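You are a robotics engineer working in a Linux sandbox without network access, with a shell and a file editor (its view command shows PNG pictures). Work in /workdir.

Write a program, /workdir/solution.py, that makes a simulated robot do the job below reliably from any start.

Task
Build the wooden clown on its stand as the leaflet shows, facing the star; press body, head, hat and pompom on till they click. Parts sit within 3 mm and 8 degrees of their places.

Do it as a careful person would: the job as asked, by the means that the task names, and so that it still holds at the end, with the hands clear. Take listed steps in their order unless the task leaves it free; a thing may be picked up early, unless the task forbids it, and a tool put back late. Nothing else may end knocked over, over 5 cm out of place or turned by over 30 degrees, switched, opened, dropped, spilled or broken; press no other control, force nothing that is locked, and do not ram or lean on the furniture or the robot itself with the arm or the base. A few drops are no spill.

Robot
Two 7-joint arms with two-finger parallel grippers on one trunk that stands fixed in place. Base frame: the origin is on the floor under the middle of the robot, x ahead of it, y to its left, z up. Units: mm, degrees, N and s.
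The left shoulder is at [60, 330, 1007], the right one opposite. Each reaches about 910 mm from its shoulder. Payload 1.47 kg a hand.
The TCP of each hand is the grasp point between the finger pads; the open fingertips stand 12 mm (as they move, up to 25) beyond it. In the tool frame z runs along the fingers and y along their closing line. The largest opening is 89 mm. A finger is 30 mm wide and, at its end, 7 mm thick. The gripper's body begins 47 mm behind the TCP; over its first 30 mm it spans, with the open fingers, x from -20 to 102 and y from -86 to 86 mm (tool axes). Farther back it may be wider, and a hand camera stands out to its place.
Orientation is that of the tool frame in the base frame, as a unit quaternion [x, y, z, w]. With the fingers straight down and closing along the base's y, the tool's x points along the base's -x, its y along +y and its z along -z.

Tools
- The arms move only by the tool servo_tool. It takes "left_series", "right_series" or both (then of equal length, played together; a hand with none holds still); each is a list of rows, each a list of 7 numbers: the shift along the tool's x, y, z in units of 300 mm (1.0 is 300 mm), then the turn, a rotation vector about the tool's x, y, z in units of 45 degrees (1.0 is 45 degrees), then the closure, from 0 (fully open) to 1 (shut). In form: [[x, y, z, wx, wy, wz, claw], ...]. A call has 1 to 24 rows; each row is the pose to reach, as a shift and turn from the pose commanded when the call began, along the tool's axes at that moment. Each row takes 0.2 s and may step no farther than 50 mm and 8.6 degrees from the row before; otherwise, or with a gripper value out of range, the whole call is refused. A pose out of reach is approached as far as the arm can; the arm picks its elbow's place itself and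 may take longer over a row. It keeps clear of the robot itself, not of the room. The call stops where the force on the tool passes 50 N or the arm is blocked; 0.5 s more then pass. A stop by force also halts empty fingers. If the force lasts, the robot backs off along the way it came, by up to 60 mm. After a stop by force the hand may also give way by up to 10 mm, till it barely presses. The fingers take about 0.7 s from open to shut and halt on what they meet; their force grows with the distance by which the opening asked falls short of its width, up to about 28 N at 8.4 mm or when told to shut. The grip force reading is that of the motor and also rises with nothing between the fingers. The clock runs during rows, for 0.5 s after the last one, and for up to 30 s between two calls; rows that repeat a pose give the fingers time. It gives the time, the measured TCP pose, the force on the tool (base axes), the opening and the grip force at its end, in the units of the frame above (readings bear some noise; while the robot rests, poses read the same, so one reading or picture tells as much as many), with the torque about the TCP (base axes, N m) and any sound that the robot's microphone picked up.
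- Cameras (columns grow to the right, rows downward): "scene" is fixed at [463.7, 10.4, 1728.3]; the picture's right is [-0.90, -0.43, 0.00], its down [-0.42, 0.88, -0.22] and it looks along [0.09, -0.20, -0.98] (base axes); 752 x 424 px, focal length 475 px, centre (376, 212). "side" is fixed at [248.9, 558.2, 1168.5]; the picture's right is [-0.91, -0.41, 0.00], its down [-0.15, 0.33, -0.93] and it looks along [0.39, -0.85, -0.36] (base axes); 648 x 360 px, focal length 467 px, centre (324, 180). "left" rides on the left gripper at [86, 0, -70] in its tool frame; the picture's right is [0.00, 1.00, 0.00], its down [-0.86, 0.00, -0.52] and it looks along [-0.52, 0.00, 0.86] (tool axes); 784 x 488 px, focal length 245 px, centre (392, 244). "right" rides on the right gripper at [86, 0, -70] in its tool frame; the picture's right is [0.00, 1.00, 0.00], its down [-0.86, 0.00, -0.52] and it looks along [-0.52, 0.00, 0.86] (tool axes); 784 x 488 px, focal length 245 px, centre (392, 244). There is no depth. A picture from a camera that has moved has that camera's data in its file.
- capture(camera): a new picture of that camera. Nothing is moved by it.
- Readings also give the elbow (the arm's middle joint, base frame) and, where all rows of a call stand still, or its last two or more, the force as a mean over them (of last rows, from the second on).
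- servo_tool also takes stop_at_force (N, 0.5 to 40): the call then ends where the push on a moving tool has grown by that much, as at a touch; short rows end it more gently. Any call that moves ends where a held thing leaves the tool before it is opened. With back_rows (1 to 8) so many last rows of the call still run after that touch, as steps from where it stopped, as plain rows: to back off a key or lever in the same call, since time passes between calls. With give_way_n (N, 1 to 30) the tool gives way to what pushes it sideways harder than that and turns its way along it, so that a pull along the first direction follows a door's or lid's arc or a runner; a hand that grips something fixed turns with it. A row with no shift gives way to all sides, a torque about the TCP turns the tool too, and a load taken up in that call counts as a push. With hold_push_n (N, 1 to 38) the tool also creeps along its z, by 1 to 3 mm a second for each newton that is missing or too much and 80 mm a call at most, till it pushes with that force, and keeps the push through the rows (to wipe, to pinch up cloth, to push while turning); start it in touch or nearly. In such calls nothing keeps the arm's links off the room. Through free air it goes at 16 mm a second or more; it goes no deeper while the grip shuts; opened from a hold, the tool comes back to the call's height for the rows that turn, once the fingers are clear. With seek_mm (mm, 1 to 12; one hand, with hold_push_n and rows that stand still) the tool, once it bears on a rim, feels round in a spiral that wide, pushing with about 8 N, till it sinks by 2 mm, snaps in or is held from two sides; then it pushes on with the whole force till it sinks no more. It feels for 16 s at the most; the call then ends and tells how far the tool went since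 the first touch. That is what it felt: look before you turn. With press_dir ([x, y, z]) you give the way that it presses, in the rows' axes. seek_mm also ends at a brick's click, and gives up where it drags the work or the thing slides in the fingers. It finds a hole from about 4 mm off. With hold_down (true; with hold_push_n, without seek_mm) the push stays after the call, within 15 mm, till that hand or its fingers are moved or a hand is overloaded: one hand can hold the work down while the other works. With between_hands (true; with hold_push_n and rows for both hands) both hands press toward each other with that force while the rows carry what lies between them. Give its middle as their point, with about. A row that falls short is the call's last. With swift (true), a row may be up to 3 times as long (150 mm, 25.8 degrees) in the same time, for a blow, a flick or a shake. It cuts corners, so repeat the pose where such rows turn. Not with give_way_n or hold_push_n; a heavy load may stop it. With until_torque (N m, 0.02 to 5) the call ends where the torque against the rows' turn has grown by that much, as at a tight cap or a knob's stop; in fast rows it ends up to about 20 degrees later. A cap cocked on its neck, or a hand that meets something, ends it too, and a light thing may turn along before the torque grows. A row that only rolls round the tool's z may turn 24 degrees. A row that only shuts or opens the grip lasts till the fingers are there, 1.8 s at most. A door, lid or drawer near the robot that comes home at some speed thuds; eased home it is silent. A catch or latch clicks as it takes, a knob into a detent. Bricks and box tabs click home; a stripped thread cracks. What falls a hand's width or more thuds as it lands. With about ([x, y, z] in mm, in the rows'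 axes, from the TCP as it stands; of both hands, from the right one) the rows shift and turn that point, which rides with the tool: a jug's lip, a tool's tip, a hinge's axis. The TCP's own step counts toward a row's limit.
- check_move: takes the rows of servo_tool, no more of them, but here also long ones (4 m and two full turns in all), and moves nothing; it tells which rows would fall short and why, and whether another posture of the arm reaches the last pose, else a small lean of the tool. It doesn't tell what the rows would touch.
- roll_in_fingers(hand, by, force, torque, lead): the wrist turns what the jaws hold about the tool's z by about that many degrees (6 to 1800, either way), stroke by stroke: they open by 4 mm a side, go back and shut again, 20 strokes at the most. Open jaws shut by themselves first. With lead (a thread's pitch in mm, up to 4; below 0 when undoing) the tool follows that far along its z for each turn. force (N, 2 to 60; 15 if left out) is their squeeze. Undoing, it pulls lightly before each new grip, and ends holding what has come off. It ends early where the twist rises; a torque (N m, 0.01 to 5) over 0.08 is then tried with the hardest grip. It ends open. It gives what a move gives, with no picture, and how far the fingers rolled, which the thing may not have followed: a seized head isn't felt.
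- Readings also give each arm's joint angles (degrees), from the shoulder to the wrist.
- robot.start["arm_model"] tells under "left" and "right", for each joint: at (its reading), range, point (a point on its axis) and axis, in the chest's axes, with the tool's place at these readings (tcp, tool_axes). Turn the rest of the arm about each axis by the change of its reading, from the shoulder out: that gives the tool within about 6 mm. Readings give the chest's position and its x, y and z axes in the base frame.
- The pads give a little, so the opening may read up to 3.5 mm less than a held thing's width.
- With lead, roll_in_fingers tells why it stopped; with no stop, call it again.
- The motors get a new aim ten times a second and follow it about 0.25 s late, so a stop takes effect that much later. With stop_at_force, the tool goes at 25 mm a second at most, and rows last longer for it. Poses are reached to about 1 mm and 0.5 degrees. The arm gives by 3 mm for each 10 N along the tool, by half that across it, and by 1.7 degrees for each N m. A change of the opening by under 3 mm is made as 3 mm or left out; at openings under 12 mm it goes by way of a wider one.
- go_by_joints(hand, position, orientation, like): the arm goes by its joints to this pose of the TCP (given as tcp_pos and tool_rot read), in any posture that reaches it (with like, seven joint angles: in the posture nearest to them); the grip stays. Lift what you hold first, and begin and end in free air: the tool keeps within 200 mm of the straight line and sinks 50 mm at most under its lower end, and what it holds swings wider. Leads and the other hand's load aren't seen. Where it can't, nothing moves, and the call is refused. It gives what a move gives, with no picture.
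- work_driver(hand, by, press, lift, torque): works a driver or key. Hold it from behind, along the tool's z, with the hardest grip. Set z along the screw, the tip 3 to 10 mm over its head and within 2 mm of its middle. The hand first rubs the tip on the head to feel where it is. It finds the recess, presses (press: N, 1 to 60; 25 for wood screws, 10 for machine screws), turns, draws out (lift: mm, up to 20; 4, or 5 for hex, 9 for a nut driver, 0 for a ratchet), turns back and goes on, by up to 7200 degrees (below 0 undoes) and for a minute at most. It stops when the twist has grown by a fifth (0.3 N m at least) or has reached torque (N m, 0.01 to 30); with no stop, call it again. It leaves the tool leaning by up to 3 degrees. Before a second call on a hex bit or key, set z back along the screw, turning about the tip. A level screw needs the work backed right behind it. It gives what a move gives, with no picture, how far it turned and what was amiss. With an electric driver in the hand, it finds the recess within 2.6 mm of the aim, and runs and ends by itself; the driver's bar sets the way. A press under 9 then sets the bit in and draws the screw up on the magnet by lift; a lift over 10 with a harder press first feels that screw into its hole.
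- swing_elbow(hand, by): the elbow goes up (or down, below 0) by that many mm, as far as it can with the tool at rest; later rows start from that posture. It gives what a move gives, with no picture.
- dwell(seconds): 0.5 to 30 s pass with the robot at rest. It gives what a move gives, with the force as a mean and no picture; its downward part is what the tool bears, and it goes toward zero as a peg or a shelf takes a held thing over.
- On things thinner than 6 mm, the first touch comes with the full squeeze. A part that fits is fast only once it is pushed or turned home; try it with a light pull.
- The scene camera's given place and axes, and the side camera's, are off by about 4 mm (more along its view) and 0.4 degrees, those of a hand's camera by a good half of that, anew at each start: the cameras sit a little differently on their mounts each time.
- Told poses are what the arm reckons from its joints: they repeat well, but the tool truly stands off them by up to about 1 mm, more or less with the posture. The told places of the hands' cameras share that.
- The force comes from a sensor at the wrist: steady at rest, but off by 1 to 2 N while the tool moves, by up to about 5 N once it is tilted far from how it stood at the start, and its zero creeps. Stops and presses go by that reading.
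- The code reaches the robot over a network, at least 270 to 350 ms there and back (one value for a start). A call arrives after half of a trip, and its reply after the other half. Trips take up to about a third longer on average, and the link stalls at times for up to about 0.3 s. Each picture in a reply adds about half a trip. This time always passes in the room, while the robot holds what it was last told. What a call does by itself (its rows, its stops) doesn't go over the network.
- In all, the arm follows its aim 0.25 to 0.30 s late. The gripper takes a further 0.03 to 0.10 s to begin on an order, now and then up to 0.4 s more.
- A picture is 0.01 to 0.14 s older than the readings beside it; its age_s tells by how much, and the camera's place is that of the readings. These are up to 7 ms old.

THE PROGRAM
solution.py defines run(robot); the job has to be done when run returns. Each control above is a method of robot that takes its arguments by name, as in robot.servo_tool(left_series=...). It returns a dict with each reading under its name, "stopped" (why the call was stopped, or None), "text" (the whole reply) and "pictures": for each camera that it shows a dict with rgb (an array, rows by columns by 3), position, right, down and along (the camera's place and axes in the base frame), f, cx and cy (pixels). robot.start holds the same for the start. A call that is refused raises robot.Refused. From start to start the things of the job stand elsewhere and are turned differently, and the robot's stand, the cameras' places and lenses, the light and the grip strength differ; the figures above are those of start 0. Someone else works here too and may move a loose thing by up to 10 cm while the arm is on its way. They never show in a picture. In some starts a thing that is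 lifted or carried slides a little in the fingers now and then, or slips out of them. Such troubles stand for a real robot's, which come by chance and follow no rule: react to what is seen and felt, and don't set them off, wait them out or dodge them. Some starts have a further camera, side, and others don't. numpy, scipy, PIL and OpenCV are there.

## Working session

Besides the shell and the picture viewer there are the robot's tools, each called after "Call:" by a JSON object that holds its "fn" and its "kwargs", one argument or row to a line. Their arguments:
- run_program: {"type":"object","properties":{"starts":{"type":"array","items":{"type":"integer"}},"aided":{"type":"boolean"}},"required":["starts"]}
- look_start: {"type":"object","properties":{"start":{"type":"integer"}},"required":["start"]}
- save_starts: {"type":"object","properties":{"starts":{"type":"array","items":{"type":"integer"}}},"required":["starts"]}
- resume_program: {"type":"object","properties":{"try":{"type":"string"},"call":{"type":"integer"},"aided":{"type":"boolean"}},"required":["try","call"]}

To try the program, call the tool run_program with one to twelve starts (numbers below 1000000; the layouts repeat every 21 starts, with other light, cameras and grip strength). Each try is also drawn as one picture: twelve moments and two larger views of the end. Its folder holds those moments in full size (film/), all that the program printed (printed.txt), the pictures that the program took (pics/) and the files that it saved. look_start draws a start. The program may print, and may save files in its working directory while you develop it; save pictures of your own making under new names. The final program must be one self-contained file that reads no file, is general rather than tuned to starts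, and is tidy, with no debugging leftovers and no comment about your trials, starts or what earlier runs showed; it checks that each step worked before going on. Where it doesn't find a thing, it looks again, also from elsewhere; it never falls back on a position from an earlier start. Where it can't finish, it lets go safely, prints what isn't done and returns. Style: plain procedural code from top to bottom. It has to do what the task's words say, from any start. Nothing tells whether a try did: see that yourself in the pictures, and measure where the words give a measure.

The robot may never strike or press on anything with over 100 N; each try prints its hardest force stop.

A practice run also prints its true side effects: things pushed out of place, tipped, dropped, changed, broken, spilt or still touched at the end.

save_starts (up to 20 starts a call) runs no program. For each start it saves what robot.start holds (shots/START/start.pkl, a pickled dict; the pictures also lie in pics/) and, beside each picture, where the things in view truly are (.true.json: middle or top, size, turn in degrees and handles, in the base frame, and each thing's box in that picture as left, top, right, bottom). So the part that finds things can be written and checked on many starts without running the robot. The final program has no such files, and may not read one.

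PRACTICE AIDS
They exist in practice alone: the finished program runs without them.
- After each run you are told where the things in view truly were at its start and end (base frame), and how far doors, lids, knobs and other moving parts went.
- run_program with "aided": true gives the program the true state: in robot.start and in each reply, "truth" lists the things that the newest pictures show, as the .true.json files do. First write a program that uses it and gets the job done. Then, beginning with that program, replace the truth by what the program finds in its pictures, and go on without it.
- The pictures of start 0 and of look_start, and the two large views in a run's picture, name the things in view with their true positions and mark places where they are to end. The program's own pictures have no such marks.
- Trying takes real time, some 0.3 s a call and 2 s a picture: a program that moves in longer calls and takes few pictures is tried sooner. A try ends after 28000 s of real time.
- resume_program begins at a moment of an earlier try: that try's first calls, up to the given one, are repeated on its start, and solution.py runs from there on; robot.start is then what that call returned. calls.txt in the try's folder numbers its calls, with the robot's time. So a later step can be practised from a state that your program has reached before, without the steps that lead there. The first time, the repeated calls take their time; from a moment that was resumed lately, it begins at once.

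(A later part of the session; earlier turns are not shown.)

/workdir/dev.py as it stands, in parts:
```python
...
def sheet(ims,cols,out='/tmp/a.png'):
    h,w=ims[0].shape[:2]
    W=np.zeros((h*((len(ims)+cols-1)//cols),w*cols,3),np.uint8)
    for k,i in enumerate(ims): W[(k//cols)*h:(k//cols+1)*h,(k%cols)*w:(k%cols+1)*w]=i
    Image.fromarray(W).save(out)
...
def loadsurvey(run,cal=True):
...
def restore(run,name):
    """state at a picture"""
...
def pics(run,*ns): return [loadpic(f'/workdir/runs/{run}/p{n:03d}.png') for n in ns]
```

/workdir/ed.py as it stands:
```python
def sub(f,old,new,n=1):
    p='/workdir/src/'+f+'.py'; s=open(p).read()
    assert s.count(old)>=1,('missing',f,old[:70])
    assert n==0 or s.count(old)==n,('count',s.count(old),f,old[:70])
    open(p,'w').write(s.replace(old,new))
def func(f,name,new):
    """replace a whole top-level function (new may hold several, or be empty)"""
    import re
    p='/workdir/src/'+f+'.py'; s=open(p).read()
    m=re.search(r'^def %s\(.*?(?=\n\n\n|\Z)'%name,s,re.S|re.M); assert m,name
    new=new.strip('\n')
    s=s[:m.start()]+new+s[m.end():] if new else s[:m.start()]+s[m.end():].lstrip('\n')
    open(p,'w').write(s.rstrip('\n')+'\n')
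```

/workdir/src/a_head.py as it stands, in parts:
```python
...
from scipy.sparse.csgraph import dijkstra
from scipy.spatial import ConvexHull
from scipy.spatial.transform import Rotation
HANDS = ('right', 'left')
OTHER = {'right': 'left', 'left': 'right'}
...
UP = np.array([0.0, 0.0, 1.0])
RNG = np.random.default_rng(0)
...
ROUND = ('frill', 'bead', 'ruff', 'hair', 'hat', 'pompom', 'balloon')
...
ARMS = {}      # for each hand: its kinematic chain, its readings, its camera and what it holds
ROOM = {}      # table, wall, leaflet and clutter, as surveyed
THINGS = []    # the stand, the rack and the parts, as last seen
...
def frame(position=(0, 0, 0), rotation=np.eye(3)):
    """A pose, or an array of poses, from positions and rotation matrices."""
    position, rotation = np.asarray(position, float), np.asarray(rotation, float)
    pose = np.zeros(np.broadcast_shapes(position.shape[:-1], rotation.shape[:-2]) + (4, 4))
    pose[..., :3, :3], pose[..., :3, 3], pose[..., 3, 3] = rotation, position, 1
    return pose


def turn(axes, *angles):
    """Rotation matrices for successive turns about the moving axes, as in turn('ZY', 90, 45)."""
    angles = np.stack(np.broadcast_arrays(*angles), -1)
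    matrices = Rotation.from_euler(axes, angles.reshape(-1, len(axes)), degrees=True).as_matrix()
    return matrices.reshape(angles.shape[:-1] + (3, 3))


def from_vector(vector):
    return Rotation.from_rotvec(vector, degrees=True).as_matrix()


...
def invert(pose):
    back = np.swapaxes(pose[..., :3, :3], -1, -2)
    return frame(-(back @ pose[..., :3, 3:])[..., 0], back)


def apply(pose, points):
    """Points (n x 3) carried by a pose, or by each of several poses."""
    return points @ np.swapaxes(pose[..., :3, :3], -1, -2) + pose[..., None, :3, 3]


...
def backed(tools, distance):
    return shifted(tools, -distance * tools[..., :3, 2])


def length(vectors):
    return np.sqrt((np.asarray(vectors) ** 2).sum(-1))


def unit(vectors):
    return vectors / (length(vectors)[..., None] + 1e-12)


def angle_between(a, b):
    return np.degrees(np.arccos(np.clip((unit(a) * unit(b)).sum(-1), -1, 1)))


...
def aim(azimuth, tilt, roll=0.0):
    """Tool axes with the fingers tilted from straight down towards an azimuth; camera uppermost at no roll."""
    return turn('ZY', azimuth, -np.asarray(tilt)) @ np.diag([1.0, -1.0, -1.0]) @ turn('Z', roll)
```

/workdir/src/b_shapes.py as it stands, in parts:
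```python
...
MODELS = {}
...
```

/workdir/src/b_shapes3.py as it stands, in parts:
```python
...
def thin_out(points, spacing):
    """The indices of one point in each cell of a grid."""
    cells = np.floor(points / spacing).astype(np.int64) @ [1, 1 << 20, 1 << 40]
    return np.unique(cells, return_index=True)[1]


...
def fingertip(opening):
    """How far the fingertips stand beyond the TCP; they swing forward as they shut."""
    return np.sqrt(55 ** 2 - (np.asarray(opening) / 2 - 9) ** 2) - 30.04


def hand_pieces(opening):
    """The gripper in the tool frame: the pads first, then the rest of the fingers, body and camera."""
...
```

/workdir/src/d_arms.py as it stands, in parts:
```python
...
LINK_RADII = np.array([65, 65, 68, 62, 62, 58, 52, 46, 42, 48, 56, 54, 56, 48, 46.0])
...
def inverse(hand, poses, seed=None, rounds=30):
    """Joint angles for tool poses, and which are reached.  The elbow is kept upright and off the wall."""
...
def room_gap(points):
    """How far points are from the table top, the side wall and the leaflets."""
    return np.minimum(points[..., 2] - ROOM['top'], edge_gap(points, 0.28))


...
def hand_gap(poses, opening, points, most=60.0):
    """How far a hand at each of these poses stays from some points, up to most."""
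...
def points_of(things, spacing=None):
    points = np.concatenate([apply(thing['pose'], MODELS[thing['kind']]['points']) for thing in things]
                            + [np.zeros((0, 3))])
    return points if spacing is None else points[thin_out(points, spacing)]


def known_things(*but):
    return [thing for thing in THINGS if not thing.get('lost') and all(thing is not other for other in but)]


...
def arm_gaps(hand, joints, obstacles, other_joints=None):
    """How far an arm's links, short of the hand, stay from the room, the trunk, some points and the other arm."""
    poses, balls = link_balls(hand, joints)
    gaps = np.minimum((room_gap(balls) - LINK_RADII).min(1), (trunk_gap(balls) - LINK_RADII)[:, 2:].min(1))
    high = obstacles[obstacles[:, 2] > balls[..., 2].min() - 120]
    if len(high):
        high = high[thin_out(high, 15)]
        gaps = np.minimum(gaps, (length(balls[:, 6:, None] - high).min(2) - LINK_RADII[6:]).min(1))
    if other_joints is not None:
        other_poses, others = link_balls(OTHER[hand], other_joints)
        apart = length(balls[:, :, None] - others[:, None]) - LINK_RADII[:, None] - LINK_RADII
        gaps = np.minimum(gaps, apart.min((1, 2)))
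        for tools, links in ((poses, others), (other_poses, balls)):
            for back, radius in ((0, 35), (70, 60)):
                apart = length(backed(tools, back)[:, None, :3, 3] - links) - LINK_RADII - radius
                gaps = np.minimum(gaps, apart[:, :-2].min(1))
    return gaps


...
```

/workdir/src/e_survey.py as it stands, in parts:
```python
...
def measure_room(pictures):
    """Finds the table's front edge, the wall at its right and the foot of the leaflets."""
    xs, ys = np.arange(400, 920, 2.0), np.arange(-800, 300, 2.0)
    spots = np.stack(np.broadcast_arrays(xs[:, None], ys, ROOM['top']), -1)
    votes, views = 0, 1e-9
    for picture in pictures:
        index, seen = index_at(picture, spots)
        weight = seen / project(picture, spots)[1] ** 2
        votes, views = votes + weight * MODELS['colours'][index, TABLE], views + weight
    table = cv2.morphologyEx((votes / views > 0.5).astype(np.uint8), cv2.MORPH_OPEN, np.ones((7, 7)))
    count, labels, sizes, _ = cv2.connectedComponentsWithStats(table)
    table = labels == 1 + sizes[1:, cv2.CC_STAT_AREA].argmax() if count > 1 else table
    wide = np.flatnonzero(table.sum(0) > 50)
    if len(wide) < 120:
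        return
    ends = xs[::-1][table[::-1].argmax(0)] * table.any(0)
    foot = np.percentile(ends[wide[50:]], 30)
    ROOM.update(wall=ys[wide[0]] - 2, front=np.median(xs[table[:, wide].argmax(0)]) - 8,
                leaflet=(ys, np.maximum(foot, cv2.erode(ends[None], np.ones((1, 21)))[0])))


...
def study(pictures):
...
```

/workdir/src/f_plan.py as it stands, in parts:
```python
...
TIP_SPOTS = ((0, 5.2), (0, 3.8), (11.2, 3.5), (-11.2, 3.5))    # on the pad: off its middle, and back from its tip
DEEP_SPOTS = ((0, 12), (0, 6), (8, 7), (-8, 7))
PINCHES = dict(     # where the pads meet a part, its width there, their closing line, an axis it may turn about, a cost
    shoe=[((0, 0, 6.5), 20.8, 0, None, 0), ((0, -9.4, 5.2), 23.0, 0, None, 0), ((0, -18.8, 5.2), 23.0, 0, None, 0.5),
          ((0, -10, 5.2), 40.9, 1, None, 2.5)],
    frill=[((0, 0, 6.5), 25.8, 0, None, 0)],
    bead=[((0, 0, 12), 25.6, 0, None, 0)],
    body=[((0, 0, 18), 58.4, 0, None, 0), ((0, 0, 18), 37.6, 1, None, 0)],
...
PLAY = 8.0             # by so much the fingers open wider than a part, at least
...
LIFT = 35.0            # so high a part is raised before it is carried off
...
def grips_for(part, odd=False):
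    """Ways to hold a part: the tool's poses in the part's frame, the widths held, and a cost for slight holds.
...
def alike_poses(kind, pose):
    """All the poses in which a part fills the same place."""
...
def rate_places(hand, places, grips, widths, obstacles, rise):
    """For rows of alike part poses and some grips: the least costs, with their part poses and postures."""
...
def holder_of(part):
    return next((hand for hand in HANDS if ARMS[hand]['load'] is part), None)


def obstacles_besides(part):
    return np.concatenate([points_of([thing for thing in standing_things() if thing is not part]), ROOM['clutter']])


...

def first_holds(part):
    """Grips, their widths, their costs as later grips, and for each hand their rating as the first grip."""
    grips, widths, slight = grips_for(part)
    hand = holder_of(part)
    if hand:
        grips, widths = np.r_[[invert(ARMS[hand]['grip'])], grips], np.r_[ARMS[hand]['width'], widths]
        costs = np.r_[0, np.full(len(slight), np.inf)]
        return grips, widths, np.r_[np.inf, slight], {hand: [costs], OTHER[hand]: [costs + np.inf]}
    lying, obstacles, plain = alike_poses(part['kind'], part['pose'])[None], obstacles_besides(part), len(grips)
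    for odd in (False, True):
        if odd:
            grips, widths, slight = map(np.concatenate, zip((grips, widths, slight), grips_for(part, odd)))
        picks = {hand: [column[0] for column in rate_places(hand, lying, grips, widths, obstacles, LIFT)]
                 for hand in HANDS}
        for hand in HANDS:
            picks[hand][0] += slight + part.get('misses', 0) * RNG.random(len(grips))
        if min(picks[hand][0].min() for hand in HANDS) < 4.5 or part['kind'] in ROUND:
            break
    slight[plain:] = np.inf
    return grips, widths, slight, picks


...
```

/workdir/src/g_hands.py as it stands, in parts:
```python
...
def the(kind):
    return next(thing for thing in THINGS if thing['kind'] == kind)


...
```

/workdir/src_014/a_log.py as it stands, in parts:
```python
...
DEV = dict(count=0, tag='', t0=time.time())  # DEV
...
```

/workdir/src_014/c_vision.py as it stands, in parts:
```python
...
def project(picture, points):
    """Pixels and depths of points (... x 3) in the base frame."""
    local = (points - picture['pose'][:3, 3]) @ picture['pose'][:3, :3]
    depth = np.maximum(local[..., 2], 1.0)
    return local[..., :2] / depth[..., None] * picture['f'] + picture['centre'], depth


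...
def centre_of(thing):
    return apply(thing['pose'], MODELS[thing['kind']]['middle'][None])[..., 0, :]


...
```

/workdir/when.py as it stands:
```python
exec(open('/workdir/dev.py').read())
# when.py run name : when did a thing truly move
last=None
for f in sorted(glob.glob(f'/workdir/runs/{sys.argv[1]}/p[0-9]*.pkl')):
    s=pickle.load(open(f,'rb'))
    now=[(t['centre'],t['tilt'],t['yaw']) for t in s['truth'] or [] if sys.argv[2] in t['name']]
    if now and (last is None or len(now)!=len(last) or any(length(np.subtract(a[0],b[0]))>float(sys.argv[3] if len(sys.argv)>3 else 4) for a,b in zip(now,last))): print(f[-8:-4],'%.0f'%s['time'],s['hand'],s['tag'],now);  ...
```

View /tmp/a.png

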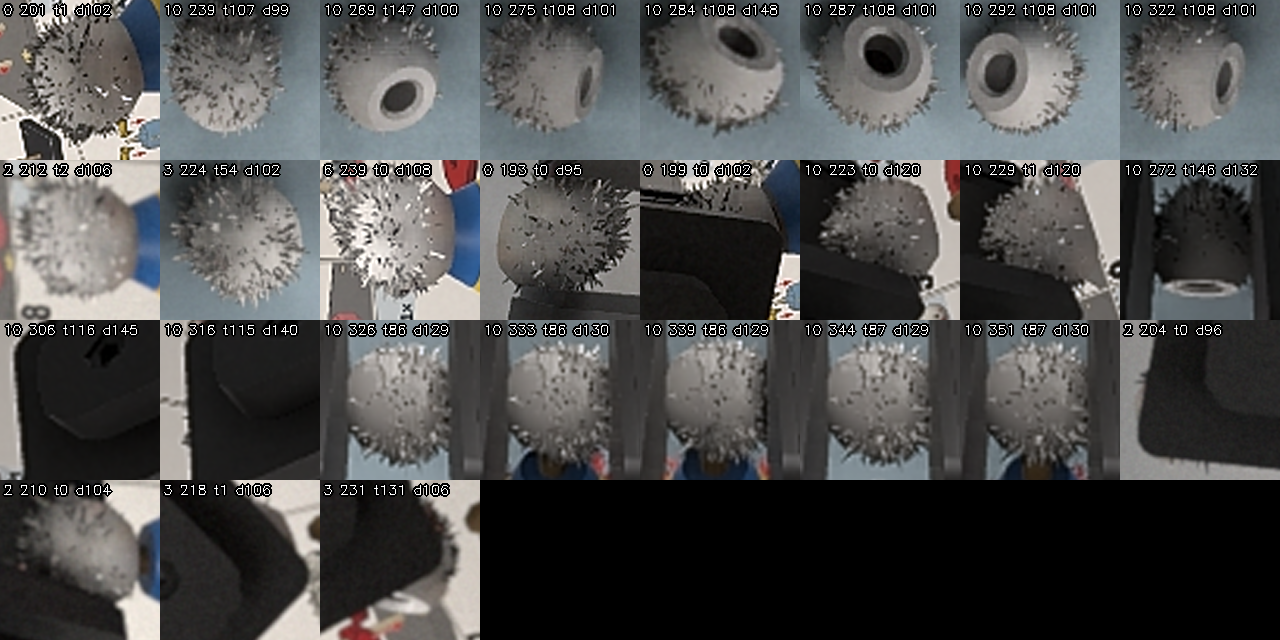

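```bash
cd /workdir && grep -h -E "LOOSE" runs/01[345]_start*/log.txt | sed -E 's/\|[0-9]+//; s/  +/ /g; s/score [0-9.]+ //' | cut -c1-150 | grep -v pompom | head -50
```

```text
[176] hold shoe 2 support 0.63 of 94 shift [ 0.1 -0.1 -0.5] turn [ 0.8 -1.4 0.8] <err [ 0.5 -1.1 0.9] tilt 2/0 yaw -0> LOOSE 
[833] hold arm 1 support 0.65 of 104 shift [-1. -0.2 0.1] turn [ 7.5 -1.2 5.1] <err [ 1.7 -2.4 -0.7] tilt 56/65 yaw 4> LOOSE 
[900] hold arm 2 support 0.58 of 150 shift [-1.4 0. 1.4] turn [ 0.5 -7. -0.5] <err [ 1.8 -0.3 0.3] tilt 2/7 yaw 9> LOOSE 
[905] hold arm 2 support 0.56 of 147 shift [-0.1 0. -0.2] turn [ 0.1 4.5 -1.3] <err [ 2. -0.6 0.5] tilt 3/7 yaw 5> LOOSE 
[918] hold arm 2 support 0.51 of 134 shift [ 0.2 0. -0.6] turn [0. 6.2 0.7] <err [-0.2 -0.8 0.6] tilt 2/7 yaw -1> LOOSE 
[993] hold arm 2 support 0.77 of 150 shift [ 0.3 0.7 -0.5] turn [72. -2.4 -1.6] <err [1.1 0.5 3.6] tilt 69/32 yaw 2> LOOSE SLID
[1030] hold arm 2 support 0.78 of 219 shift [-0.2 0.2 2.2] turn [-26.1 0. -11.5] <err [-0.1 1.5 1.2] tilt 50/47 yaw -4> LOOSE SLID
[1350] hold head 2 support 0.69 of 199 shift [-0. 0.6 -0. ] turn [ 12.7 -1.2 -12.9] <err [-0.1 -1.9 -0.3] tilt 1/1 yaw 47> LOOSE SLID
[223] hold shoe 1 support 0.95 of 99 shift [-3.7 -1.9 -2. ] turn [-9. -0.5 13.5] <err [ 0.7 0.8 -1. ] tilt 1/0 yaw 2> LOOSE SLID
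[300] hold shoe 2 support 0.89 of 150 shift [-0.5 -0.4 -1. ] turn [ 1.4 0.9 -15.1] <err [-0.8 0.1 0.6] tilt 2/0 yaw -2> LOOSE SLID
[819] hold body 2 support 0.81 of 333 shift [-4.6 0. 3.2] turn [ 0. -2.6 -0.3] <err [-0.1 -0.2 -0.4] tilt 80/79 yaw -0> LOOSE SLID
[981] hold arm 1 support 0.68 of 150 shift [-3.4 -0.8 4.1] turn [ 6.9 -77.7 0.3] <err [-0.6 -4.4 -7.9] tilt 8/90 yaw -0> LOOSE SLID
[1004] hold arm 2 support 0.77 of 213 shift [ 2.6 -0.2 -5. ] turn [ 16.9 -88. 3.8] <err [ 1.1 1.1 -0.2] tilt 84/88 yaw -2> LOOSE SLID
[1045] hold arm 2 support 0.74 of 151 shift [-0.2 0.1 0.5] turn [2.9 0.1 2.2] <err [ 0.3 -0. -0.1] tilt 58/63 yaw -1> LOOSE 
[1083] hold arm 3 support 0.73 of 244 shift [0.2 0.1 0.1] turn [-7. -0.8 -6.3] <err [-0.7 -0.8 0.7] tilt 9/8 yaw -0> LOOSE 
[1151] hold arm 1 support 0.84 of 136 shift [ 1.5 -0.8 0.4] turn [-30.8 -5.6 -12.9] <err [-1.6 0.8 -0.9] tilt 64/52 yaw 2> LOOSE SLID
[1174] hold arm 2 support 0.87 of 234 shift [ 1.2 -0.1 -1.9] turn [5.9 2.4 3. ] <err [0.7 0.9 1. ] tilt 24/21 yaw -1> LOOSE 
[1230] hold arm 2 support 0.65 of 228 shift [ 0.2 0. -0.2] turn [0.5 0.1 0.5] <err [-0.1 0.4 1.1] tilt 1/4 yaw -2> LOOSE 
[278] hold shoe 3 support 0.91 of 232 shift [ 0.6 -0.2 -1.6] turn [ 0.2 -1.3 13.2] <err [-0.2 0.9 1. ] tilt 2/0 yaw 1> LOOSE SLID
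[331] hold shoe 2 support 0.84 of 141 shift [ 0.3 0.1 -0.2] turn [-1.2 2.3 0.3] <err [-0.4 1.4 1.1] tilt 2/2 yaw 0> LOOSE 
[781] hold arm 2 support 0.79 of 264 shift [ 0.2 1.1 -0.4] turn [ 0.7 -12.3 -1.4] <err [ 0.7 -0.1 1.2] tilt 73/67 yaw 2> LOOSE SLID
[864] hold arm 3 support 0.69 of 366 shift [-1.5 -0. 0.3] turn [16.3 1.2 14.6] <err [-0.6 1.6 0.3] tilt 22/10 yaw 0> LOOSE SLID
[898] hold arm 2 support 0.74 of 211 shift [ 1.3 -0.2 -0.6] turn [-5.1 -0.3 -6.1] <err [ 1.7 0.6 -0.3] tilt 125/122 yaw -1> LOOSE 
[170] hold shoe 2 support 0.93 of 174 shift [-0.2 -0.2 0.7] turn [-1.2 -0. 0.8] <err [ 1.8 -0.5 -0.4] tilt 1/1 yaw -0> LOOSE 
[340] hold frill 3 support 0.77 of 91 shift [-0.7 0. 1.1] turn [0.1 5.4 0.1] <err [ 1.8 -0.5 -1.6] tilt 6/0 yaw 0> LOOSE 
[646] hold body 1 support 0.72 of 164 shift [ 0. -1.1 0.9] turn [-10.3 1. 4.5] <err [ 1.4 -0.9 -2.1] tilt 90/88 yaw 1> LOOSE SLID
[779] hold arm 2 support 0.73 of 229 shift [ 0.6 -0.2 0.7] turn [ 4.2 -0.7 -2.9] <err [-0.1 -1.7 -1.7] tilt 117/118 yaw 2> LOOSE 
[997] hold arm 1 support 0.69 of 99 shift [ 0.1 -0.2 0.5] turn [10.6 1.8 8.4] <err [ 1.5 0.7 -0.4] tilt 54/68 yaw 2> LOOSE SLID
[1032] hold arm 2 support 0.56 of 153 shift [-4.5 -0.2 3. ] turn [-19.3 -9.7 -25.4] <err [ 1.3 3.6 -2.2] tilt 32/14 yaw 10> LOOSE SLID
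[1074] hold arm 3 support 0.53 of 155 shift [ 3.5 0.3 -2.6] turn [3.7 9.7 5.4] <err [ 0.7 -1.2 1.3] tilt 6/18 yaw -0> LOOSE SLID
[1108] hold arm 3 support 0.59 of 214 shift [ 1. 0.2 -0.9] turn [4.7 2.4 5.5] <err [ 0.6 -0.9 0.6] tilt 7/12 yaw -2> LOOSE 
[1113] hold arm 2 support 0.51 of 120 shift [ 3.4 -0.6 -2. ] turn [ 1.2 2.3 -1.6] <err [ 1. -4.7 2.4] tilt 3/4 yaw -4> LOOSE 
[1170] hold arm 3 support 0.64 of 197 shift [-3.9 0.1 2.9] turn [ 0.5 -6. 1.2] <err [ 1.5 -0.9 2.2] tilt 3/8 yaw 1> LOOSE SLID
[1217] hold arm 2 support 0.61 of 108 shift [ 1.5 0.1 -1.3] turn [-0.6 0.8 0.3] <err [ 0.3 -2.7 2.5] tilt 0/5 yaw -1> LOOSE 
[1221] hold arm 2 support 0.59 of 107 shift [ 1.6 -0.1 -0.8] turn [-0. 0.3 -0.2] <err [ 0.8 -4.6 3.5] tilt 0/5 yaw -1> LOOSE 
[1233] hold arm 2 support 0.54 of 104 shift [ 4.6 -0.7 -2.8] turn [-2.2 0.1 -1.1] <err [ 0.5 -10.6 5.9] tilt 2/6 yaw -2> LOOSE SLID
[1274] hold arm 2 support 0.77 of 202 shift [-6.9 0.7 3.3] turn [0.5 0.1 2.5] <err [ 2.2 1.7 -2.1] tilt 138/141 yaw 4> LOOSE SLID
[1322] hold arm 3 support 0.67 of 158 shift [-2. 0.1 1.6] turn [-4.9 -2.4 -5.1] <err [ 0.6 -1.2 2.1] tilt 7/4 yaw -0> LOOSE 
[691] hold arm 1 support 0.70 of 115 shift [-1.7 0.7 2.9] turn [-0.1 13. -8. ] <err [-1.7 -1.1 -3.6] tilt 60/68 yaw 7> LOOSE SLID marked 0.54
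[711] hold arm 3 support 0.64 of 592 shift [ 1.7 -0.4 -2. ] turn [ -0.8 -11.8 5.3] <err [-0.9 -0.9 0.3] tilt 4/7 yaw 2> LOOSE SLID marked 1.25
[830] hold arm 3 support 0.72 of 384 shift [-1.7 0.2 0.9] turn [-6.5 1.5 -7.6] <err [0.9 0.7 0.9] tilt 10/9 yaw 0> LOOSE marked 0.67
[975] hold arm 2 support 0.72 of 200 shift [-0.1 0.1 0.1] turn [-4.4 0.1 -2.7] <err [-0.4 -0.9 0.5] tilt 5/2 yaw 1> LOOSE marked 0.26
[215] hold shoe 3 support 0.93 of 303 shift [-2.3 0.2 2.1] turn [-0. 0.7 0.3] <err [-0.9 -1. -2. ] tilt 0/1 yaw -1> LOOSE 
[229] hold shoe 2 support 0.77 of 114 shift [-0.2 -0.1 0.1] turn [-0.3 -3.1 -0.5] <err [-1. -1.8 -2. ] tilt 4/1 yaw 1> LOOSE 
[397] hold bead 1 support 0.60 of 255 shift [-0.3 -0.1 5.6] turn [-0.5 23.3 -0.1] <err [ 1.3 3.2 -5.4] tilt 23/0 yaw 0> LOOSE SLID 
[420] hold bead 3 support 0.84 of 535 shift [ 5. 0. -3.7] turn [ 0.6 -23.2 -1.1] <err [-0.6 -1. -1.8] tilt 24/23 yaw 0> LOOSE SLID 
[932] hold arm 1 support 0.70 of 100 shift [ 0.8 1.2 -2.4] turn [ 9. -5. -1.9] <err [ 1.4 -0.6 -0.9] tilt 128/157 yaw 0> LOOSE marked 0.31
[949] hold arm 2 support 0.77 of 205 shift [-3.2 -0. 2.4] turn [20.7 17.6 31.6] <err [ 0.4 -0.7 -1.4] tilt 67/54 yaw 3> LOOSE SLID marked 0.40
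[1013] hold arm 2 support 0.80 of 206 shift [0.5 0.3 0. ] turn [-1. -5.4 -4.6] <err [-1. 0.2 0.2] tilt 74/73 yaw -6> LOOSE marked 0.24
[1071] hold arm 2 support 0.72 of 181 shift [ 0. 0.1 -0.4] turn [2. 6.5 0.5] <err [ 0.7 1. -0.9] tilt 7/7 yaw -1> LOOSE marked 0.00
```

```bash
cd /workdir && cat tp.py; cat > mkroom.py <<'E'
from dev import *
DEV['out']=open('/dev/null','w')
os.makedirs('rooms',exist_ok=True)
for run in sys.argv[1:]:
    THINGS.clear()
    ps,tr=loadsurvey(run,cal=False)
    for p in ps: p['doubt']=0.4
    t=time.time(); study(ps)
    pickle.dump(dict(room=dict(ROOM),things=[dict(t) for t in THINGS],mounts={h:ARMS[h]['mount'] for h in HANDS},tables={h:ARMS[h]['table'] for h in HANDS},truth=tr),open(f'rooms/{run}.pkl','wb'))
    print(run,'%.0f s'%(time.time()-t),ROOM['front'],ROOM['wall'],ROOM['leaflet'][1].min(),len(ROOM['clutter']),len(known_things()),flush=True)
E
(./py mkroom.py 015_start1 015_start4 015_start5 015_start0 015_start2 015_start3 > /tmp/r1.txt 2>&1 &) ; ./py mkroom.py 015_start8 015_start10 015_start12 015_start6 015_start7 015_start9; sleep 15; cat /tmp/r1.txt
```

```text
exec(open('/workdir/dev.py').read())
DEV['out']=open('/dev/null','w')
def layout(n):
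    T={}
    for f in glob.glob(f'/workdir/shots/{n}/pics/*.true.json')+glob.glob(f'/workdir/shots/{n}/*.true.json'):
        d=json.load(open(f)); d=d if isinstance(d,list) else d.get('things',d)
        for t in d: T[(t['name'],tuple(t['centre']))]=t
    load_arms(pickle.load(open(f'/workdir/shots/{n}/start.pkl','rb')))
    THINGS.clear()
    for t in T.values():
        t=dict(t,kind=KIND[t['name']]); p=truepose(t,1 if t['kind']!='arm' else RNG.choice([-1,1]))
        if t['kind']!='balloon' and not (t['kind']=='arm' and t['tilt']<20): p=set_on_table(t['kind'],p[:3,:3],apply(p,MODELS[t['kind']]['middle'][None])[0])
        THINGS.append(dict(kind=t['kind'],pose=p))
    y=[t for t in THINGS if t['kind']=='balloon'][0]['pose'][1,3]
    THINGS.append(dict(kind='rack',pose=frame((640,y+3,740))))
    ROOM.update(top=740.0, front=490.0, wall=y-600, leaflet=([0],[858.0]), clutter=np.zeros((0,3)))
    for h in HANDS: ARMS[h]['parked']=ARMS[h]['joints']=inverse(h,PARKING[h])[0][0]
def simulate(n):
    layout(n); stand=[t for t in THINGS if t['kind']=='stand'][0]; out=[]; T0=time.process_time()
    for kind in STEPS:
        for part in [t for t in THINGS if t['kind']==kind]:
            s=kind+':'; t0=time.process_time(); seats=free_seats(kind)
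            for _ in range(4):
                try:
                    ms=plan_moves(part,[stand['pose']@x for x in seats])
                    if not ms:
                        m=plan_shove(part); s+='S%s%d/%.0f '%(m['hand'][0],heading(m['stroke']),m['cost']); part['pose']=shifted(part['pose'],45*unit(m['stroke'])); continue
                except Setback as e: s+='FAIL(%s)'%str(e)[:10]; part.update(seat=seats[0],pose=stand['pose']@seats[0]); break
                for m in ms:
                    if m['action']=='mount':
                        seat=min(seats,key=lambda x:misfit(kind,m['place'],stand['pose']@x)[0])
                        part.update(seat=seat,pose=stand['pose']@seat); d=misfit(kind,m['place'],part['pose'])[1]
                        s+='M%d'%angle_between((m['place']@m['grip'])[:3,2],-UP)+('^%d'%(d+.5) if d>1 else '')
                        if kind in CLICKING:
                            try: m=plan_touch(part,*pressing_grips(kind),part['pose']); s+='p%d'%angle_between((m['place']@m['grip'])[:3,2],-UP)
                            except Setback: s+='pFAIL'
                        elif kind not in ROUND:
                            p=part['pose']; part['pose']=p@frame(rotation=turn('Z',RNG.choice([-10,10])))
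                            try: plan_touch(part,*grips_for(part),p)
                            except Setback: s+='sFAIL'
                            part['pose']=p
                    elif m['action']=='set down': part['pose']=m['place']; s+='_'
                    else: s+=('>' if m['action']=='pass' else '')+m['hand'][0].upper()
                if 'seat' in part: break
            out.append(s+('(%.0fs)'%(time.process_time()-t0) if time.process_time()-t0>12 else ''))
    print(n,'%.0fs'%(time.process_time()-T0),' '.join(out),flush=True)
if __name__=='__main__':
    for n in sys.argv[1].split(','): simulate(int(n))
015_start8 28 s 490.0 -488.0 836.0 4346 17
015_start10 27 s 490.0 -486.0 854.0 4358 17
015_start12 28 s 490.0 -588.0 856.0 6176 17
015_start6 31 s 488.0 -488.0 854.0 4441 17
015_start7 28 s 490.0 -538.0 856.0 5383 17
015_start9 30 s 490.0 -490.0 856.0 4313 17
015_start1 26 s 490.0 -588.0 843.2 8123 17
015_start4 29 s 490.0 -538.0 858.0 5449 17
015_start5 29 s 490.0 -490.0 856.0 4232 17
015_start0 28 s 490.0 -590.0 856.0 6235 17
015_start2 29 s 490.0 -538.0 856.0 5373 17
015_start3 28 s 490.0 -538.0 856.0 5506 17
```

```bash
cd /workdir && cat >> dev.py <<'E'
def restore_room(run,name):
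    s=restore(run,name); ROOM.update(pickle.load(open(f'/workdir/rooms/{run}.pkl','rb'))['room']); return s
def room_map(scale=1.6,extra=()):
    im=np.full((int(480*scale),int(1000*scale),3),255,np.uint8)
    def px(p): return np.c_[(400-p[:,1])*scale,(920-p[:,0])*scale].astype(int)
    def dots(p,c):
        for (u,v),cc in zip(px(p),np.broadcast_to(c,(len(p),3))): cv2.circle(im,(u,v),2,tuple(map(int,cc)),-1)
    c=ROOM['clutter']; c=c[np.argsort(c[:,2])]; dots(c,np.c_[np.clip((c[:,2]-740)*2.2,0,255),0*c[:,2]+120,255-np.clip((c[:,2]-740)*2.2,0,255)])
    dots(points_of(known_things()),(0,0,0))
    ys=np.arange(-600,400,2.); dots(np.c_[np.interp(ys,*ROOM['leaflet']),ys],(0,200,0))
    for p,c in extra: dots(p,c)
    return im
E
cat > v.py <<'E'
from dev import *
ims=[]
for run in ('015_start1','015_start4','015_start8','015_start12'):
    d=pickle.load(open(f'rooms/{run}.pkl','rb')); ROOM.update(d['room']); THINGS[:]=d['things']
    ims.append(room_map(0.8))
sheet(ims,2)
E
./py v.py
```

```text
(no output)
```

View /tmp/a.png

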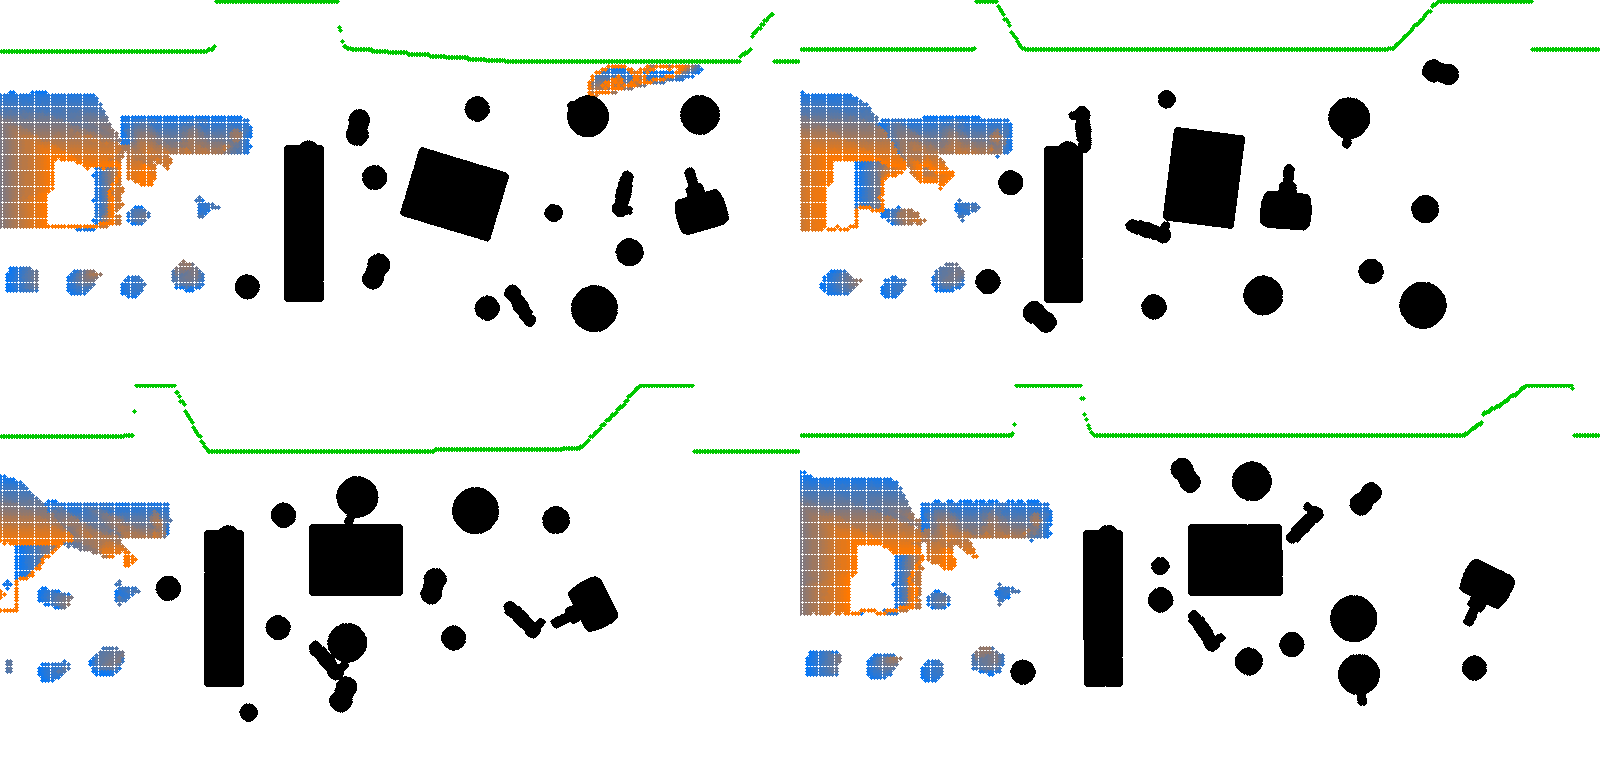

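```bash
cd /workdir && ./py when.py 015_start1 "clown head" 3; ./lg 015_start1 0 1000 1140 | cut -c1-150; cat > v.py <<'E'
from dev import *
ims=[]
n=max(int(f[-7:-4]) for f in glob.glob('runs/015_start1/p[0-9]*.pkl'))
for k in (3,4,n-1,n):
    p=pics('015_start1',k)[0]; im=p['raw'].copy()
    ROOM.update(pickle.load(open('rooms/015_start1.pkl','rb'))['room'])
    ys=np.arange(-600,400,4.)
    for u,v in project(p,np.c_[np.interp(ys,*ROOM['leaflet']),ys,0*ys+740])[0]: cv2.circle(im,(int(u),int(v)),1,(0,255,0),-1)
    ims.append(cv2.resize(im,(700,436)))
sheet(ims,2)
E
./py v.py
```

```text
p001 13 right  [([775.0, -343.0, 756.0], 116, -22.0)]
p157 1074 right ruff mount [([815.0, -276.0, 766.0], 83, -160.0)]
p158 1081 right ruff mount [([831.0, -266.0, 764.0], 82, 100.0)]
[1019|185] == ruff mount right tilt 45 
[1058|190] SEAT ruff side 0.5 height 0.2 tilt 1.9 spin 0.0 None TRUE [ 0. 0. 117.] tilt 1 yaw -19
[1104|201] found again head [ 823.5 -261.2 763.7] score 1.42 <err [-0.9 -0.6 0.7] tilt 82/82 yaw -1>
[1134|206] SETBACK no hand gets at the head
[1134|206] SETBACK no hand gets at the head
[1134|207] SETBACK no hand gets at the head
[1134|208] SETBACK no hand gets at the head
[1134|208] SETBACK no hand gets at the head
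[1134|209] SETBACK no hand gets at the head
[1134|209] SETBACK no hand gets at the head
[1134|210] SETBACK no hand gets at the head
[1134|211] SETBACK no hand gets at the head
[1134|211] SETBACK no hand gets at the head
[1134|212] SETBACK no hand gets at the head
[1134|213] SETBACK no hand gets at the head
[1134|213] SETBACK no hand gets at the head
[1134|214] SETBACK no hand gets at the head
[1134|215] SETBACK no hand gets at the head
[1134|215] SETBACK no hand gets at the head
[1134|216] SETBACK no hand gets at the head
[1134|217] SETBACK no hand gets at the head
[1134|217] SETBACK no hand gets at the head
[1134|218] SETBACK no hand gets at the head
[1134|219] SETBACK no hand gets at the head
[1134|219] SETBACK no hand gets at the head
```

View /tmp/a.png

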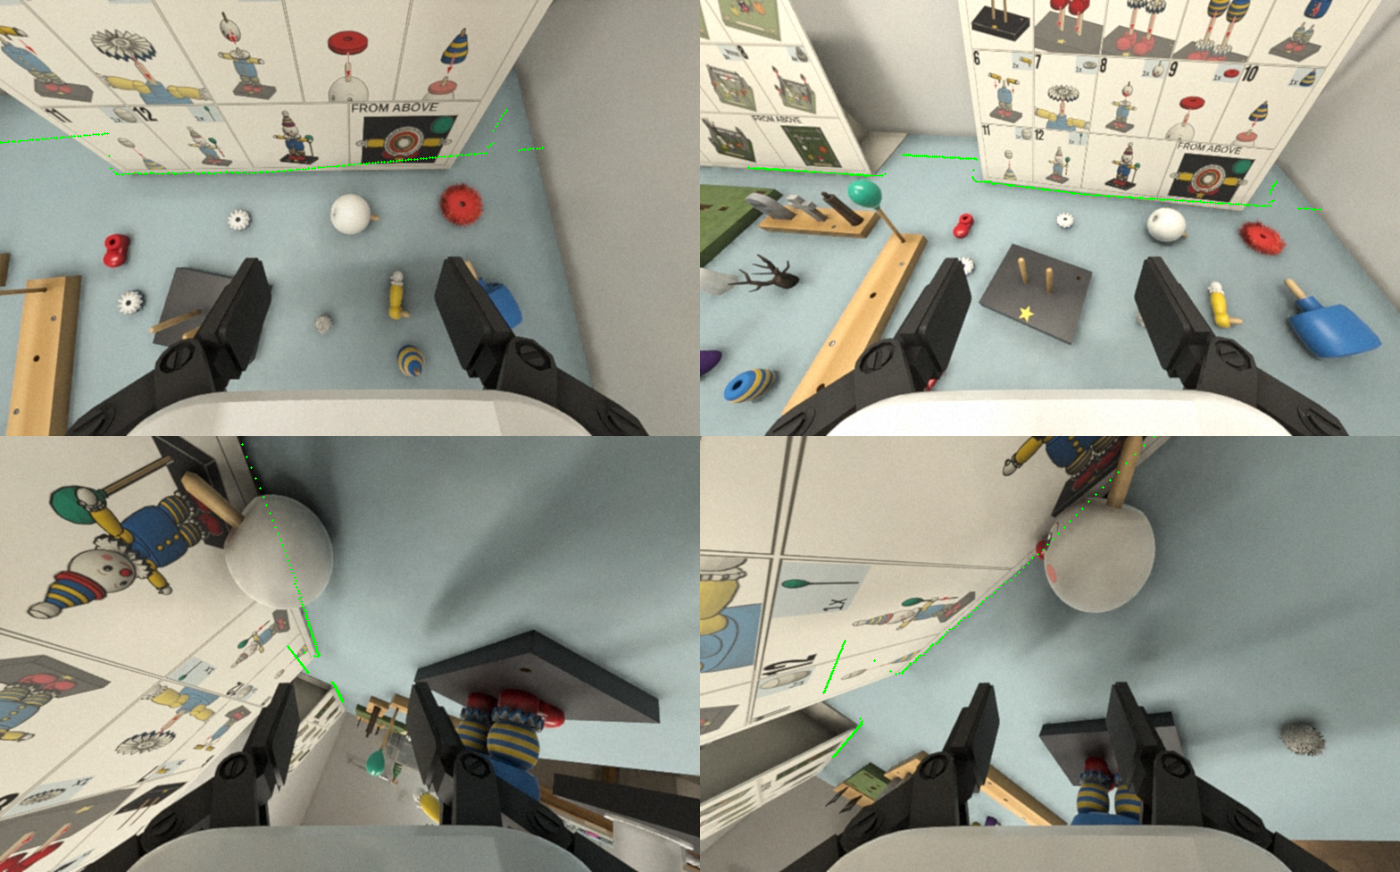

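```bash
cd /workdir && cp -r src src_015 && cat > e.py <<'E'
from ed import *
sub('a_head','from scipy.spatial import ConvexHull','from scipy.spatial import ConvexHull, KDTree')
sub('d_arms',"""        high = high[thin_out(high, 15)]
        gaps = np.minimum(gaps, (length(balls[:, 6:, None] - high).min(2) - LINK_RADII[6:]).min(1))""",
"""        nearest = KDTree(high[thin_out(high, 12)]).query(balls[:, 6:], distance_upper_bound=130)[0]
        gaps = np.minimum(gaps, (nearest - LINK_RADII[6:]).min(1))""")
sub('e_survey',"""    ends = xs[::-1][table[::-1].argmax(0)] * table.any(0)
    foot = np.percentile(ends[wide[50:]], 30)
    ROOM.update(wall=ys[wide[0]] - 2, front=np.median(xs[table[:, wide].argmax(0)]) - 8,
                leaflet=(ys, np.maximum(foot, cv2.erode(ends[None], np.ones((1, 21)))[0])))""",
"""    ends = ndimage.grey_closing(xs[::-1][table[::-1].argmax(0)][wide], 41)
    ends = np.maximum(ndimage.grey_erosion(ends, 15), np.median(ends) - 45)
    ROOM.update(wall=ys[wide[0]] - 2, front=np.median(xs[table[:, wide].argmax(0)]) - 8, leaflet=(ys[wide], ends))""")
func('f_plan','grips_for','''def grips_for(part):
    """Ways to hold a part: the tool's poses in the part's frame, the widths held, and a cost for slight holds."""
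    kind, up = part['kind'], part['pose'][2, :3]
    spots = np.array(DEEP_SPOTS if kind in ('bead', 'body', 'head', 'balloon') else TIP_SPOTS, float)
    pitches = np.arange(0, 181 if kind in ROUND else 360, 15.0)
    found = []
    for middle, width, closing, axis, toll in PINCHES[kind]:
        lines = np.eye(3)[[closing]]
        if axis is not None:
            level = unit(np.cross(np.eye(3)[axis], up + 1e-3))
            lines = from_vector(np.arange(0, 180, 15.0)[:, None] * np.eye(3)[axis]) @ level
        down = np.eye(3)[2 if axis is None else axis] * -1
        axes = np.stack([np.cross(lines, down), lines, np.tile(down, (len(lines), 1))], -1)
        axes = (axes[:, None, None] @ turn('YZ', pitches[:, None], np.array([0, 180]))).reshape(-1, 3, 3)
        held = frame(np.c_[-spots[:, 0], 0 * spots[:, 0], spots[:, 1] - fingertip(width)])
        tools = (frame(middle, axes[:, None]) @ held).reshape(-1, 4, 4)
        slight = np.tile(4 / np.minimum(15 - np.abs(spots[:, 0]), spots[:, 1]), len(axes))
        if kind == 'arm':
            pin = apply(invert(tools), MODELS[kind]['marks'])
            slight += 2 * ((np.abs(pin[..., 0]) < 17) & (pin[..., 2] < fingertip(width) + 2)).mean(1)
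        fits = hand_gap(tools, width + 4, MODELS[kind]['points'][::2], 2) > 0.8
        found.append((tools[fits], np.full(fits.sum(), width), slight[fits] + toll))
    return [np.concatenate(column) for column in zip(*found)]


def odd_grips(part, count=1000):
    """Like grips_for, for a part that is hard to get at: any way from above in which the pads squeeze it squarely."""
    model = MODELS[part['kind']]
    points = model['points'][thin_out(model['points'], 2 + model['radius'] / 20)]
    rolls = RNG.choice([0, 180], count) + RNG.normal(0, 8, count)
    azimuths, tilts = RNG.uniform(-110, 110, count), RNG.uniform(0, 80, count)
    rolls += RNG.uniform(-90, 90, count) * np.clip(1.3 - tilts / 35, 0, 1)
    axes = part['pose'][:3, :3].T @ aim(azimuths, tilts, rolls)
    tips = points[RNG.integers(len(points), size=(2, count))].mean(0)
    tips += (axes @ RNG.uniform((-14, 0, 0), (14, 0, 12), (count, 3))[..., None])[..., 0]
    local = apply(invert(frame(tips, axes)), points)
    margins = np.minimum(15 - np.abs(local[..., 0]), -local[..., 2])
    across = np.where((margins > 0) & (local[..., 2] > -38), local[..., 1], np.nan)
    across[:, 0] = np.where(np.isnan(across).all(1), 0, across[:, 0])
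    sides = np.nanmin(across, 1), np.nanmax(across, 1)
    touching = [np.abs(across - side[:, None]) < 0.7 for side in sides]
    first, second = ((local * touch[..., None]).sum(1) / touch.sum(1)[:, None] for touch in touching)
    margins = np.minimum(*[np.where(touch, margins, 0).max(1) for touch in touching])
    widths = np.ceil((sides[1] - sides[0]) / 2) * 2
    skews = angle_between(second - first, (0, 1, 0))
    good = (margins > 3) & (skews < 22) & (widths > 3) & (widths < 70)
    tips, axes, widths = (tips + axes[:, :, 1] * (sides[0] + sides[1])[:, None] / 2)[good], axes[good], widths[good]
    tools = backed(frame(tips, axes), fingertip(widths)[:, None])
    fits = np.zeros(len(tools), bool)
    for width in np.unique(widths):
        fits[widths == width] = hand_gap(tools[widths == width], width + 4, points, 2) > 0.8
    slight = 2 + (4 / np.maximum(margins, 1) + skews / 10)[good] + length(tips - model['middle']) / 15
    return tools[fits], widths[fits], slight[fits]
''')
func('f_plan','first_holds','''def first_holds(part, rounds=12):
    """Grips, their widths, their costs as later grips, and for each hand their rating as the first grip."""
    grips, widths, slight = grips_for(part)
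    hand = holder_of(part)
    if hand:
        grips, widths = np.r_[[invert(ARMS[hand]['grip'])], grips], np.r_[ARMS[hand]['width'], widths]
        costs = np.r_[0, np.full(len(slight), np.inf)]
        return grips, widths, np.r_[np.inf, slight], {hand: [costs], OTHER[hand]: [costs + np.inf]}
    obstacles, plain = obstacles_besides(part), len(grips)
    picks = rate_picks(part, alike_poses(part['kind'], part['pose']), grips, widths, slight, obstacles)
    if min(picks[hand][0].min() for hand in HANDS) > 6:
        odd = [np.concatenate(column) for column in zip(*[odd_grips(part) for _ in range(rounds)])]
        more = rate_picks(part, part['pose'][None], *odd, obstacles)
        grips, widths, slight = map(np.concatenate, zip((grips, widths, slight), odd))
        picks = {hand: list(map(np.concatenate, zip(picks[hand], more[hand]))) for hand in HANDS}
    slight[plain:] = np.inf
    return grips, widths, slight, picks


def rate_picks(part, poses, grips, widths, slight, obstacles):
    """For each hand, how well some grips lift a part from where it lies.  After misses, chance has a say."""
    picks = {}
    for hand in HANDS:
        costs, places, postures = (column[0] for column in rate_places(hand, poses[None], grips, widths, obstacles, LIFT))
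        picks[hand] = [costs + slight + part.get('misses', 0) * RNG.random(len(grips)), places, postures]
    return picks
''')
E
./py e.py && cat > hard.py <<'E'
from dev import *
DEV['out']=open('/dev/null','w')
def last(run): return 'p%03d'%max(int(f[-7:-4]) for f in glob.glob(f'runs/{run}/p[0-9]*.pkl'))
CASES=[('015_start4',None,'arm',(759,50)),('015_start8',None,'arm',(762,127)),('015_start1',None,'head',(823,-261)),('015_start12','p031','shoe',(800,39)),('015_start10','p100','arm',(712,66)),('015_start5','p090','arm',None)]
if __name__=='__main__':
  for run,name,kind,spot in CASES:
    restore_room(run,name or last(run))
    for h in HANDS: ARMS[h]['load']=None; ARMS[h]['joints']=ARMS[h]['parked']
    parts=[t for t in known_things() if t['kind']==kind and 'seat' not in t]
    if spot: parts=[min(parts,key=lambda t:length(centre_of(t)[:2]-spot))]
    for part in parts:
        t=time.process_time(); g,w,s,picks=first_holds(part)
        print(run,kind,centre_of(part),len(g),np.isfinite(s).sum(),[(h,np.isfinite(picks[h][0]).sum(),'%.1f'%picks[h][0].min()) for h in HANDS],'%.1f s'%(time.process_time()-t),flush=True)
E
./py mkroom.py 015_start1 & ./py hard.py; wait
```

```text
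015_start4 arm [759.74  46.6  748.59] 6835 4430 [('right', np.int64(0), 'inf'), ('left', np.int64(0), 'inf')] 1.2 s
015_start8 arm [757.04 124.86 747.47] 6575 4432 [('right', np.int64(0), 'inf'), ('left', np.int64(0), 'inf')] 0.8 s
015_start1 head [ 823.55 -261.25  763.69] 6870 1572 [('right', np.int64(81), '3.1'), ('left', np.int64(0), 'inf')] 2.0 s
015_start12 shoe [800.52  39.41 747.29] 5771 768 [('right', np.int64(0), 'inf'), ('left', np.int64(0), 'inf')] 0.8 s
015_start10 arm [712.87  65.7  747.01] 6253 4442 [('right', np.int64(0), 'inf'), ('left', np.int64(2), '6.8')] 0.8 s
015_start5 arm [774.2   99.95 747.24] 6953 4432 [('right', np.int64(0), 'inf'), ('left', np.int64(0), 'inf')] 0.7 s
015_start5 arm [566.75  53.2  747.46] 4502 4502 [('right', np.int64(8), '2.6'), ('left', np.int64(9), '1.7')] 0.5 s
015_start1 25 s 490.0 -588.0 830.0 6166 17
```

```bash
cd /workdir && cat > v.py <<'E'
from hard import *
for run,name,kind,spot in CASES:
    if kind=='head': continue
    restore_room(run,name or last(run))
    for h in HANDS: ARMS[h]['load']=None; ARMS[h]['joints']=ARMS[h]['parked']
    parts=[t for t in known_things() if t['kind']==kind and 'seat' not in t]
    part=min(parts,key=lambda t:length(centre_of(t)[:2]-(spot or (800,100))))
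    g,w,s=[np.concatenate(c) for c in zip(grips_for(part),*[odd_grips(part) for _ in range(12)])]
    tools=part['pose']@g; obs=obstacles_besides(part)
    print(run,kind,centre_of(part),'stand',centre_of(the('stand')),'balloon',centre_of(the('balloon')))
    for hand in HANDS:
        low=np.array([room_gap(apply(T,np.concatenate([p['corners'] for p in hand_pieces(ww+PLAY)]))).min()>1 for T,ww in zip(tools,w)])
        T,W=tools[low],w[low]
        j,r=inverse(hand,T); T,W,j=T[r],W[r],j[r]
        out=[low.sum(),r.sum()]
        groups={'clutter':ROOM['clutter'],'rack':points_of([the('rack')]),'balloon':points_of([the('balloon')]),'rest':points_of([t for t in known_things(part) if t['kind'] not in ('rack','balloon')])}
        ok={}
        for k,pts in groups.items():
            hg=np.zeros(len(T))
            for ww in np.unique(W): hg[W==ww]=hand_gap(T[W==ww],ww+PLAY,pts,12)
            ok[k]=(hg>1)&(arm_gaps(hand,j,pts)>8)
            out.append((k,int((hg>1).sum()),int(ok[k].sum())))
        out.append(('all',int(np.all(list(ok.values()),0).sum()),'but balloon',int(np.all([v for k,v in ok.items() if k!='balloon'],0).sum()),'tilts',np.percentile(angle_between(T[:,:3,2],-UP),[0,50,100]) if len(T) else 0))
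        print('  ',hand,*out)
E
./py v.py
```

```text
015_start4 arm [759.74  46.6  748.59] stand [601.31 -28.92 751.  ] balloon [725.91  66.12 824.48]
   right 166 9 ('clutter', 9, 4) ('rack', 2, 1) ('balloon', 0, 0) ('rest', 4, 1) ('all', 0, 'but balloon', 0, 'tilts', array([39.77, 61.25, 69.59]))
   left 166 36 ('clutter', 27, 24) ('rack', 9, 9) ('balloon', 0, 0) ('rest', 31, 31) ('all', 0, 'but balloon', 8, 'tilts', array([ 3.84, 33.95, 69.59]))
015_start8 arm [757.04 124.86 747.47] stand [700.48 -46.69 750.28] balloon [725.87 115.51 823.32]Traceback (most recent call last):
  File "/workdir/v.py", line 21, in <module>
    ok[k]=(hg>1)&(arm_gaps(hand,j,pts)>8)
                  ~~~~~~~~^^^^^^^^^^^^
  File "/workdir/src/d_arms.py", line 174, in arm_gaps
    high = obstacles[obstacles[:, 2] > balls[..., 2].min() - 120]
                                       ~~~~~~~~~~~~~~~~~^^
    return umr_minimum(a, axis, None, out, keepdims, initial, where)
ValueError: zero-size array to reduction operation minimum which has no identity
```

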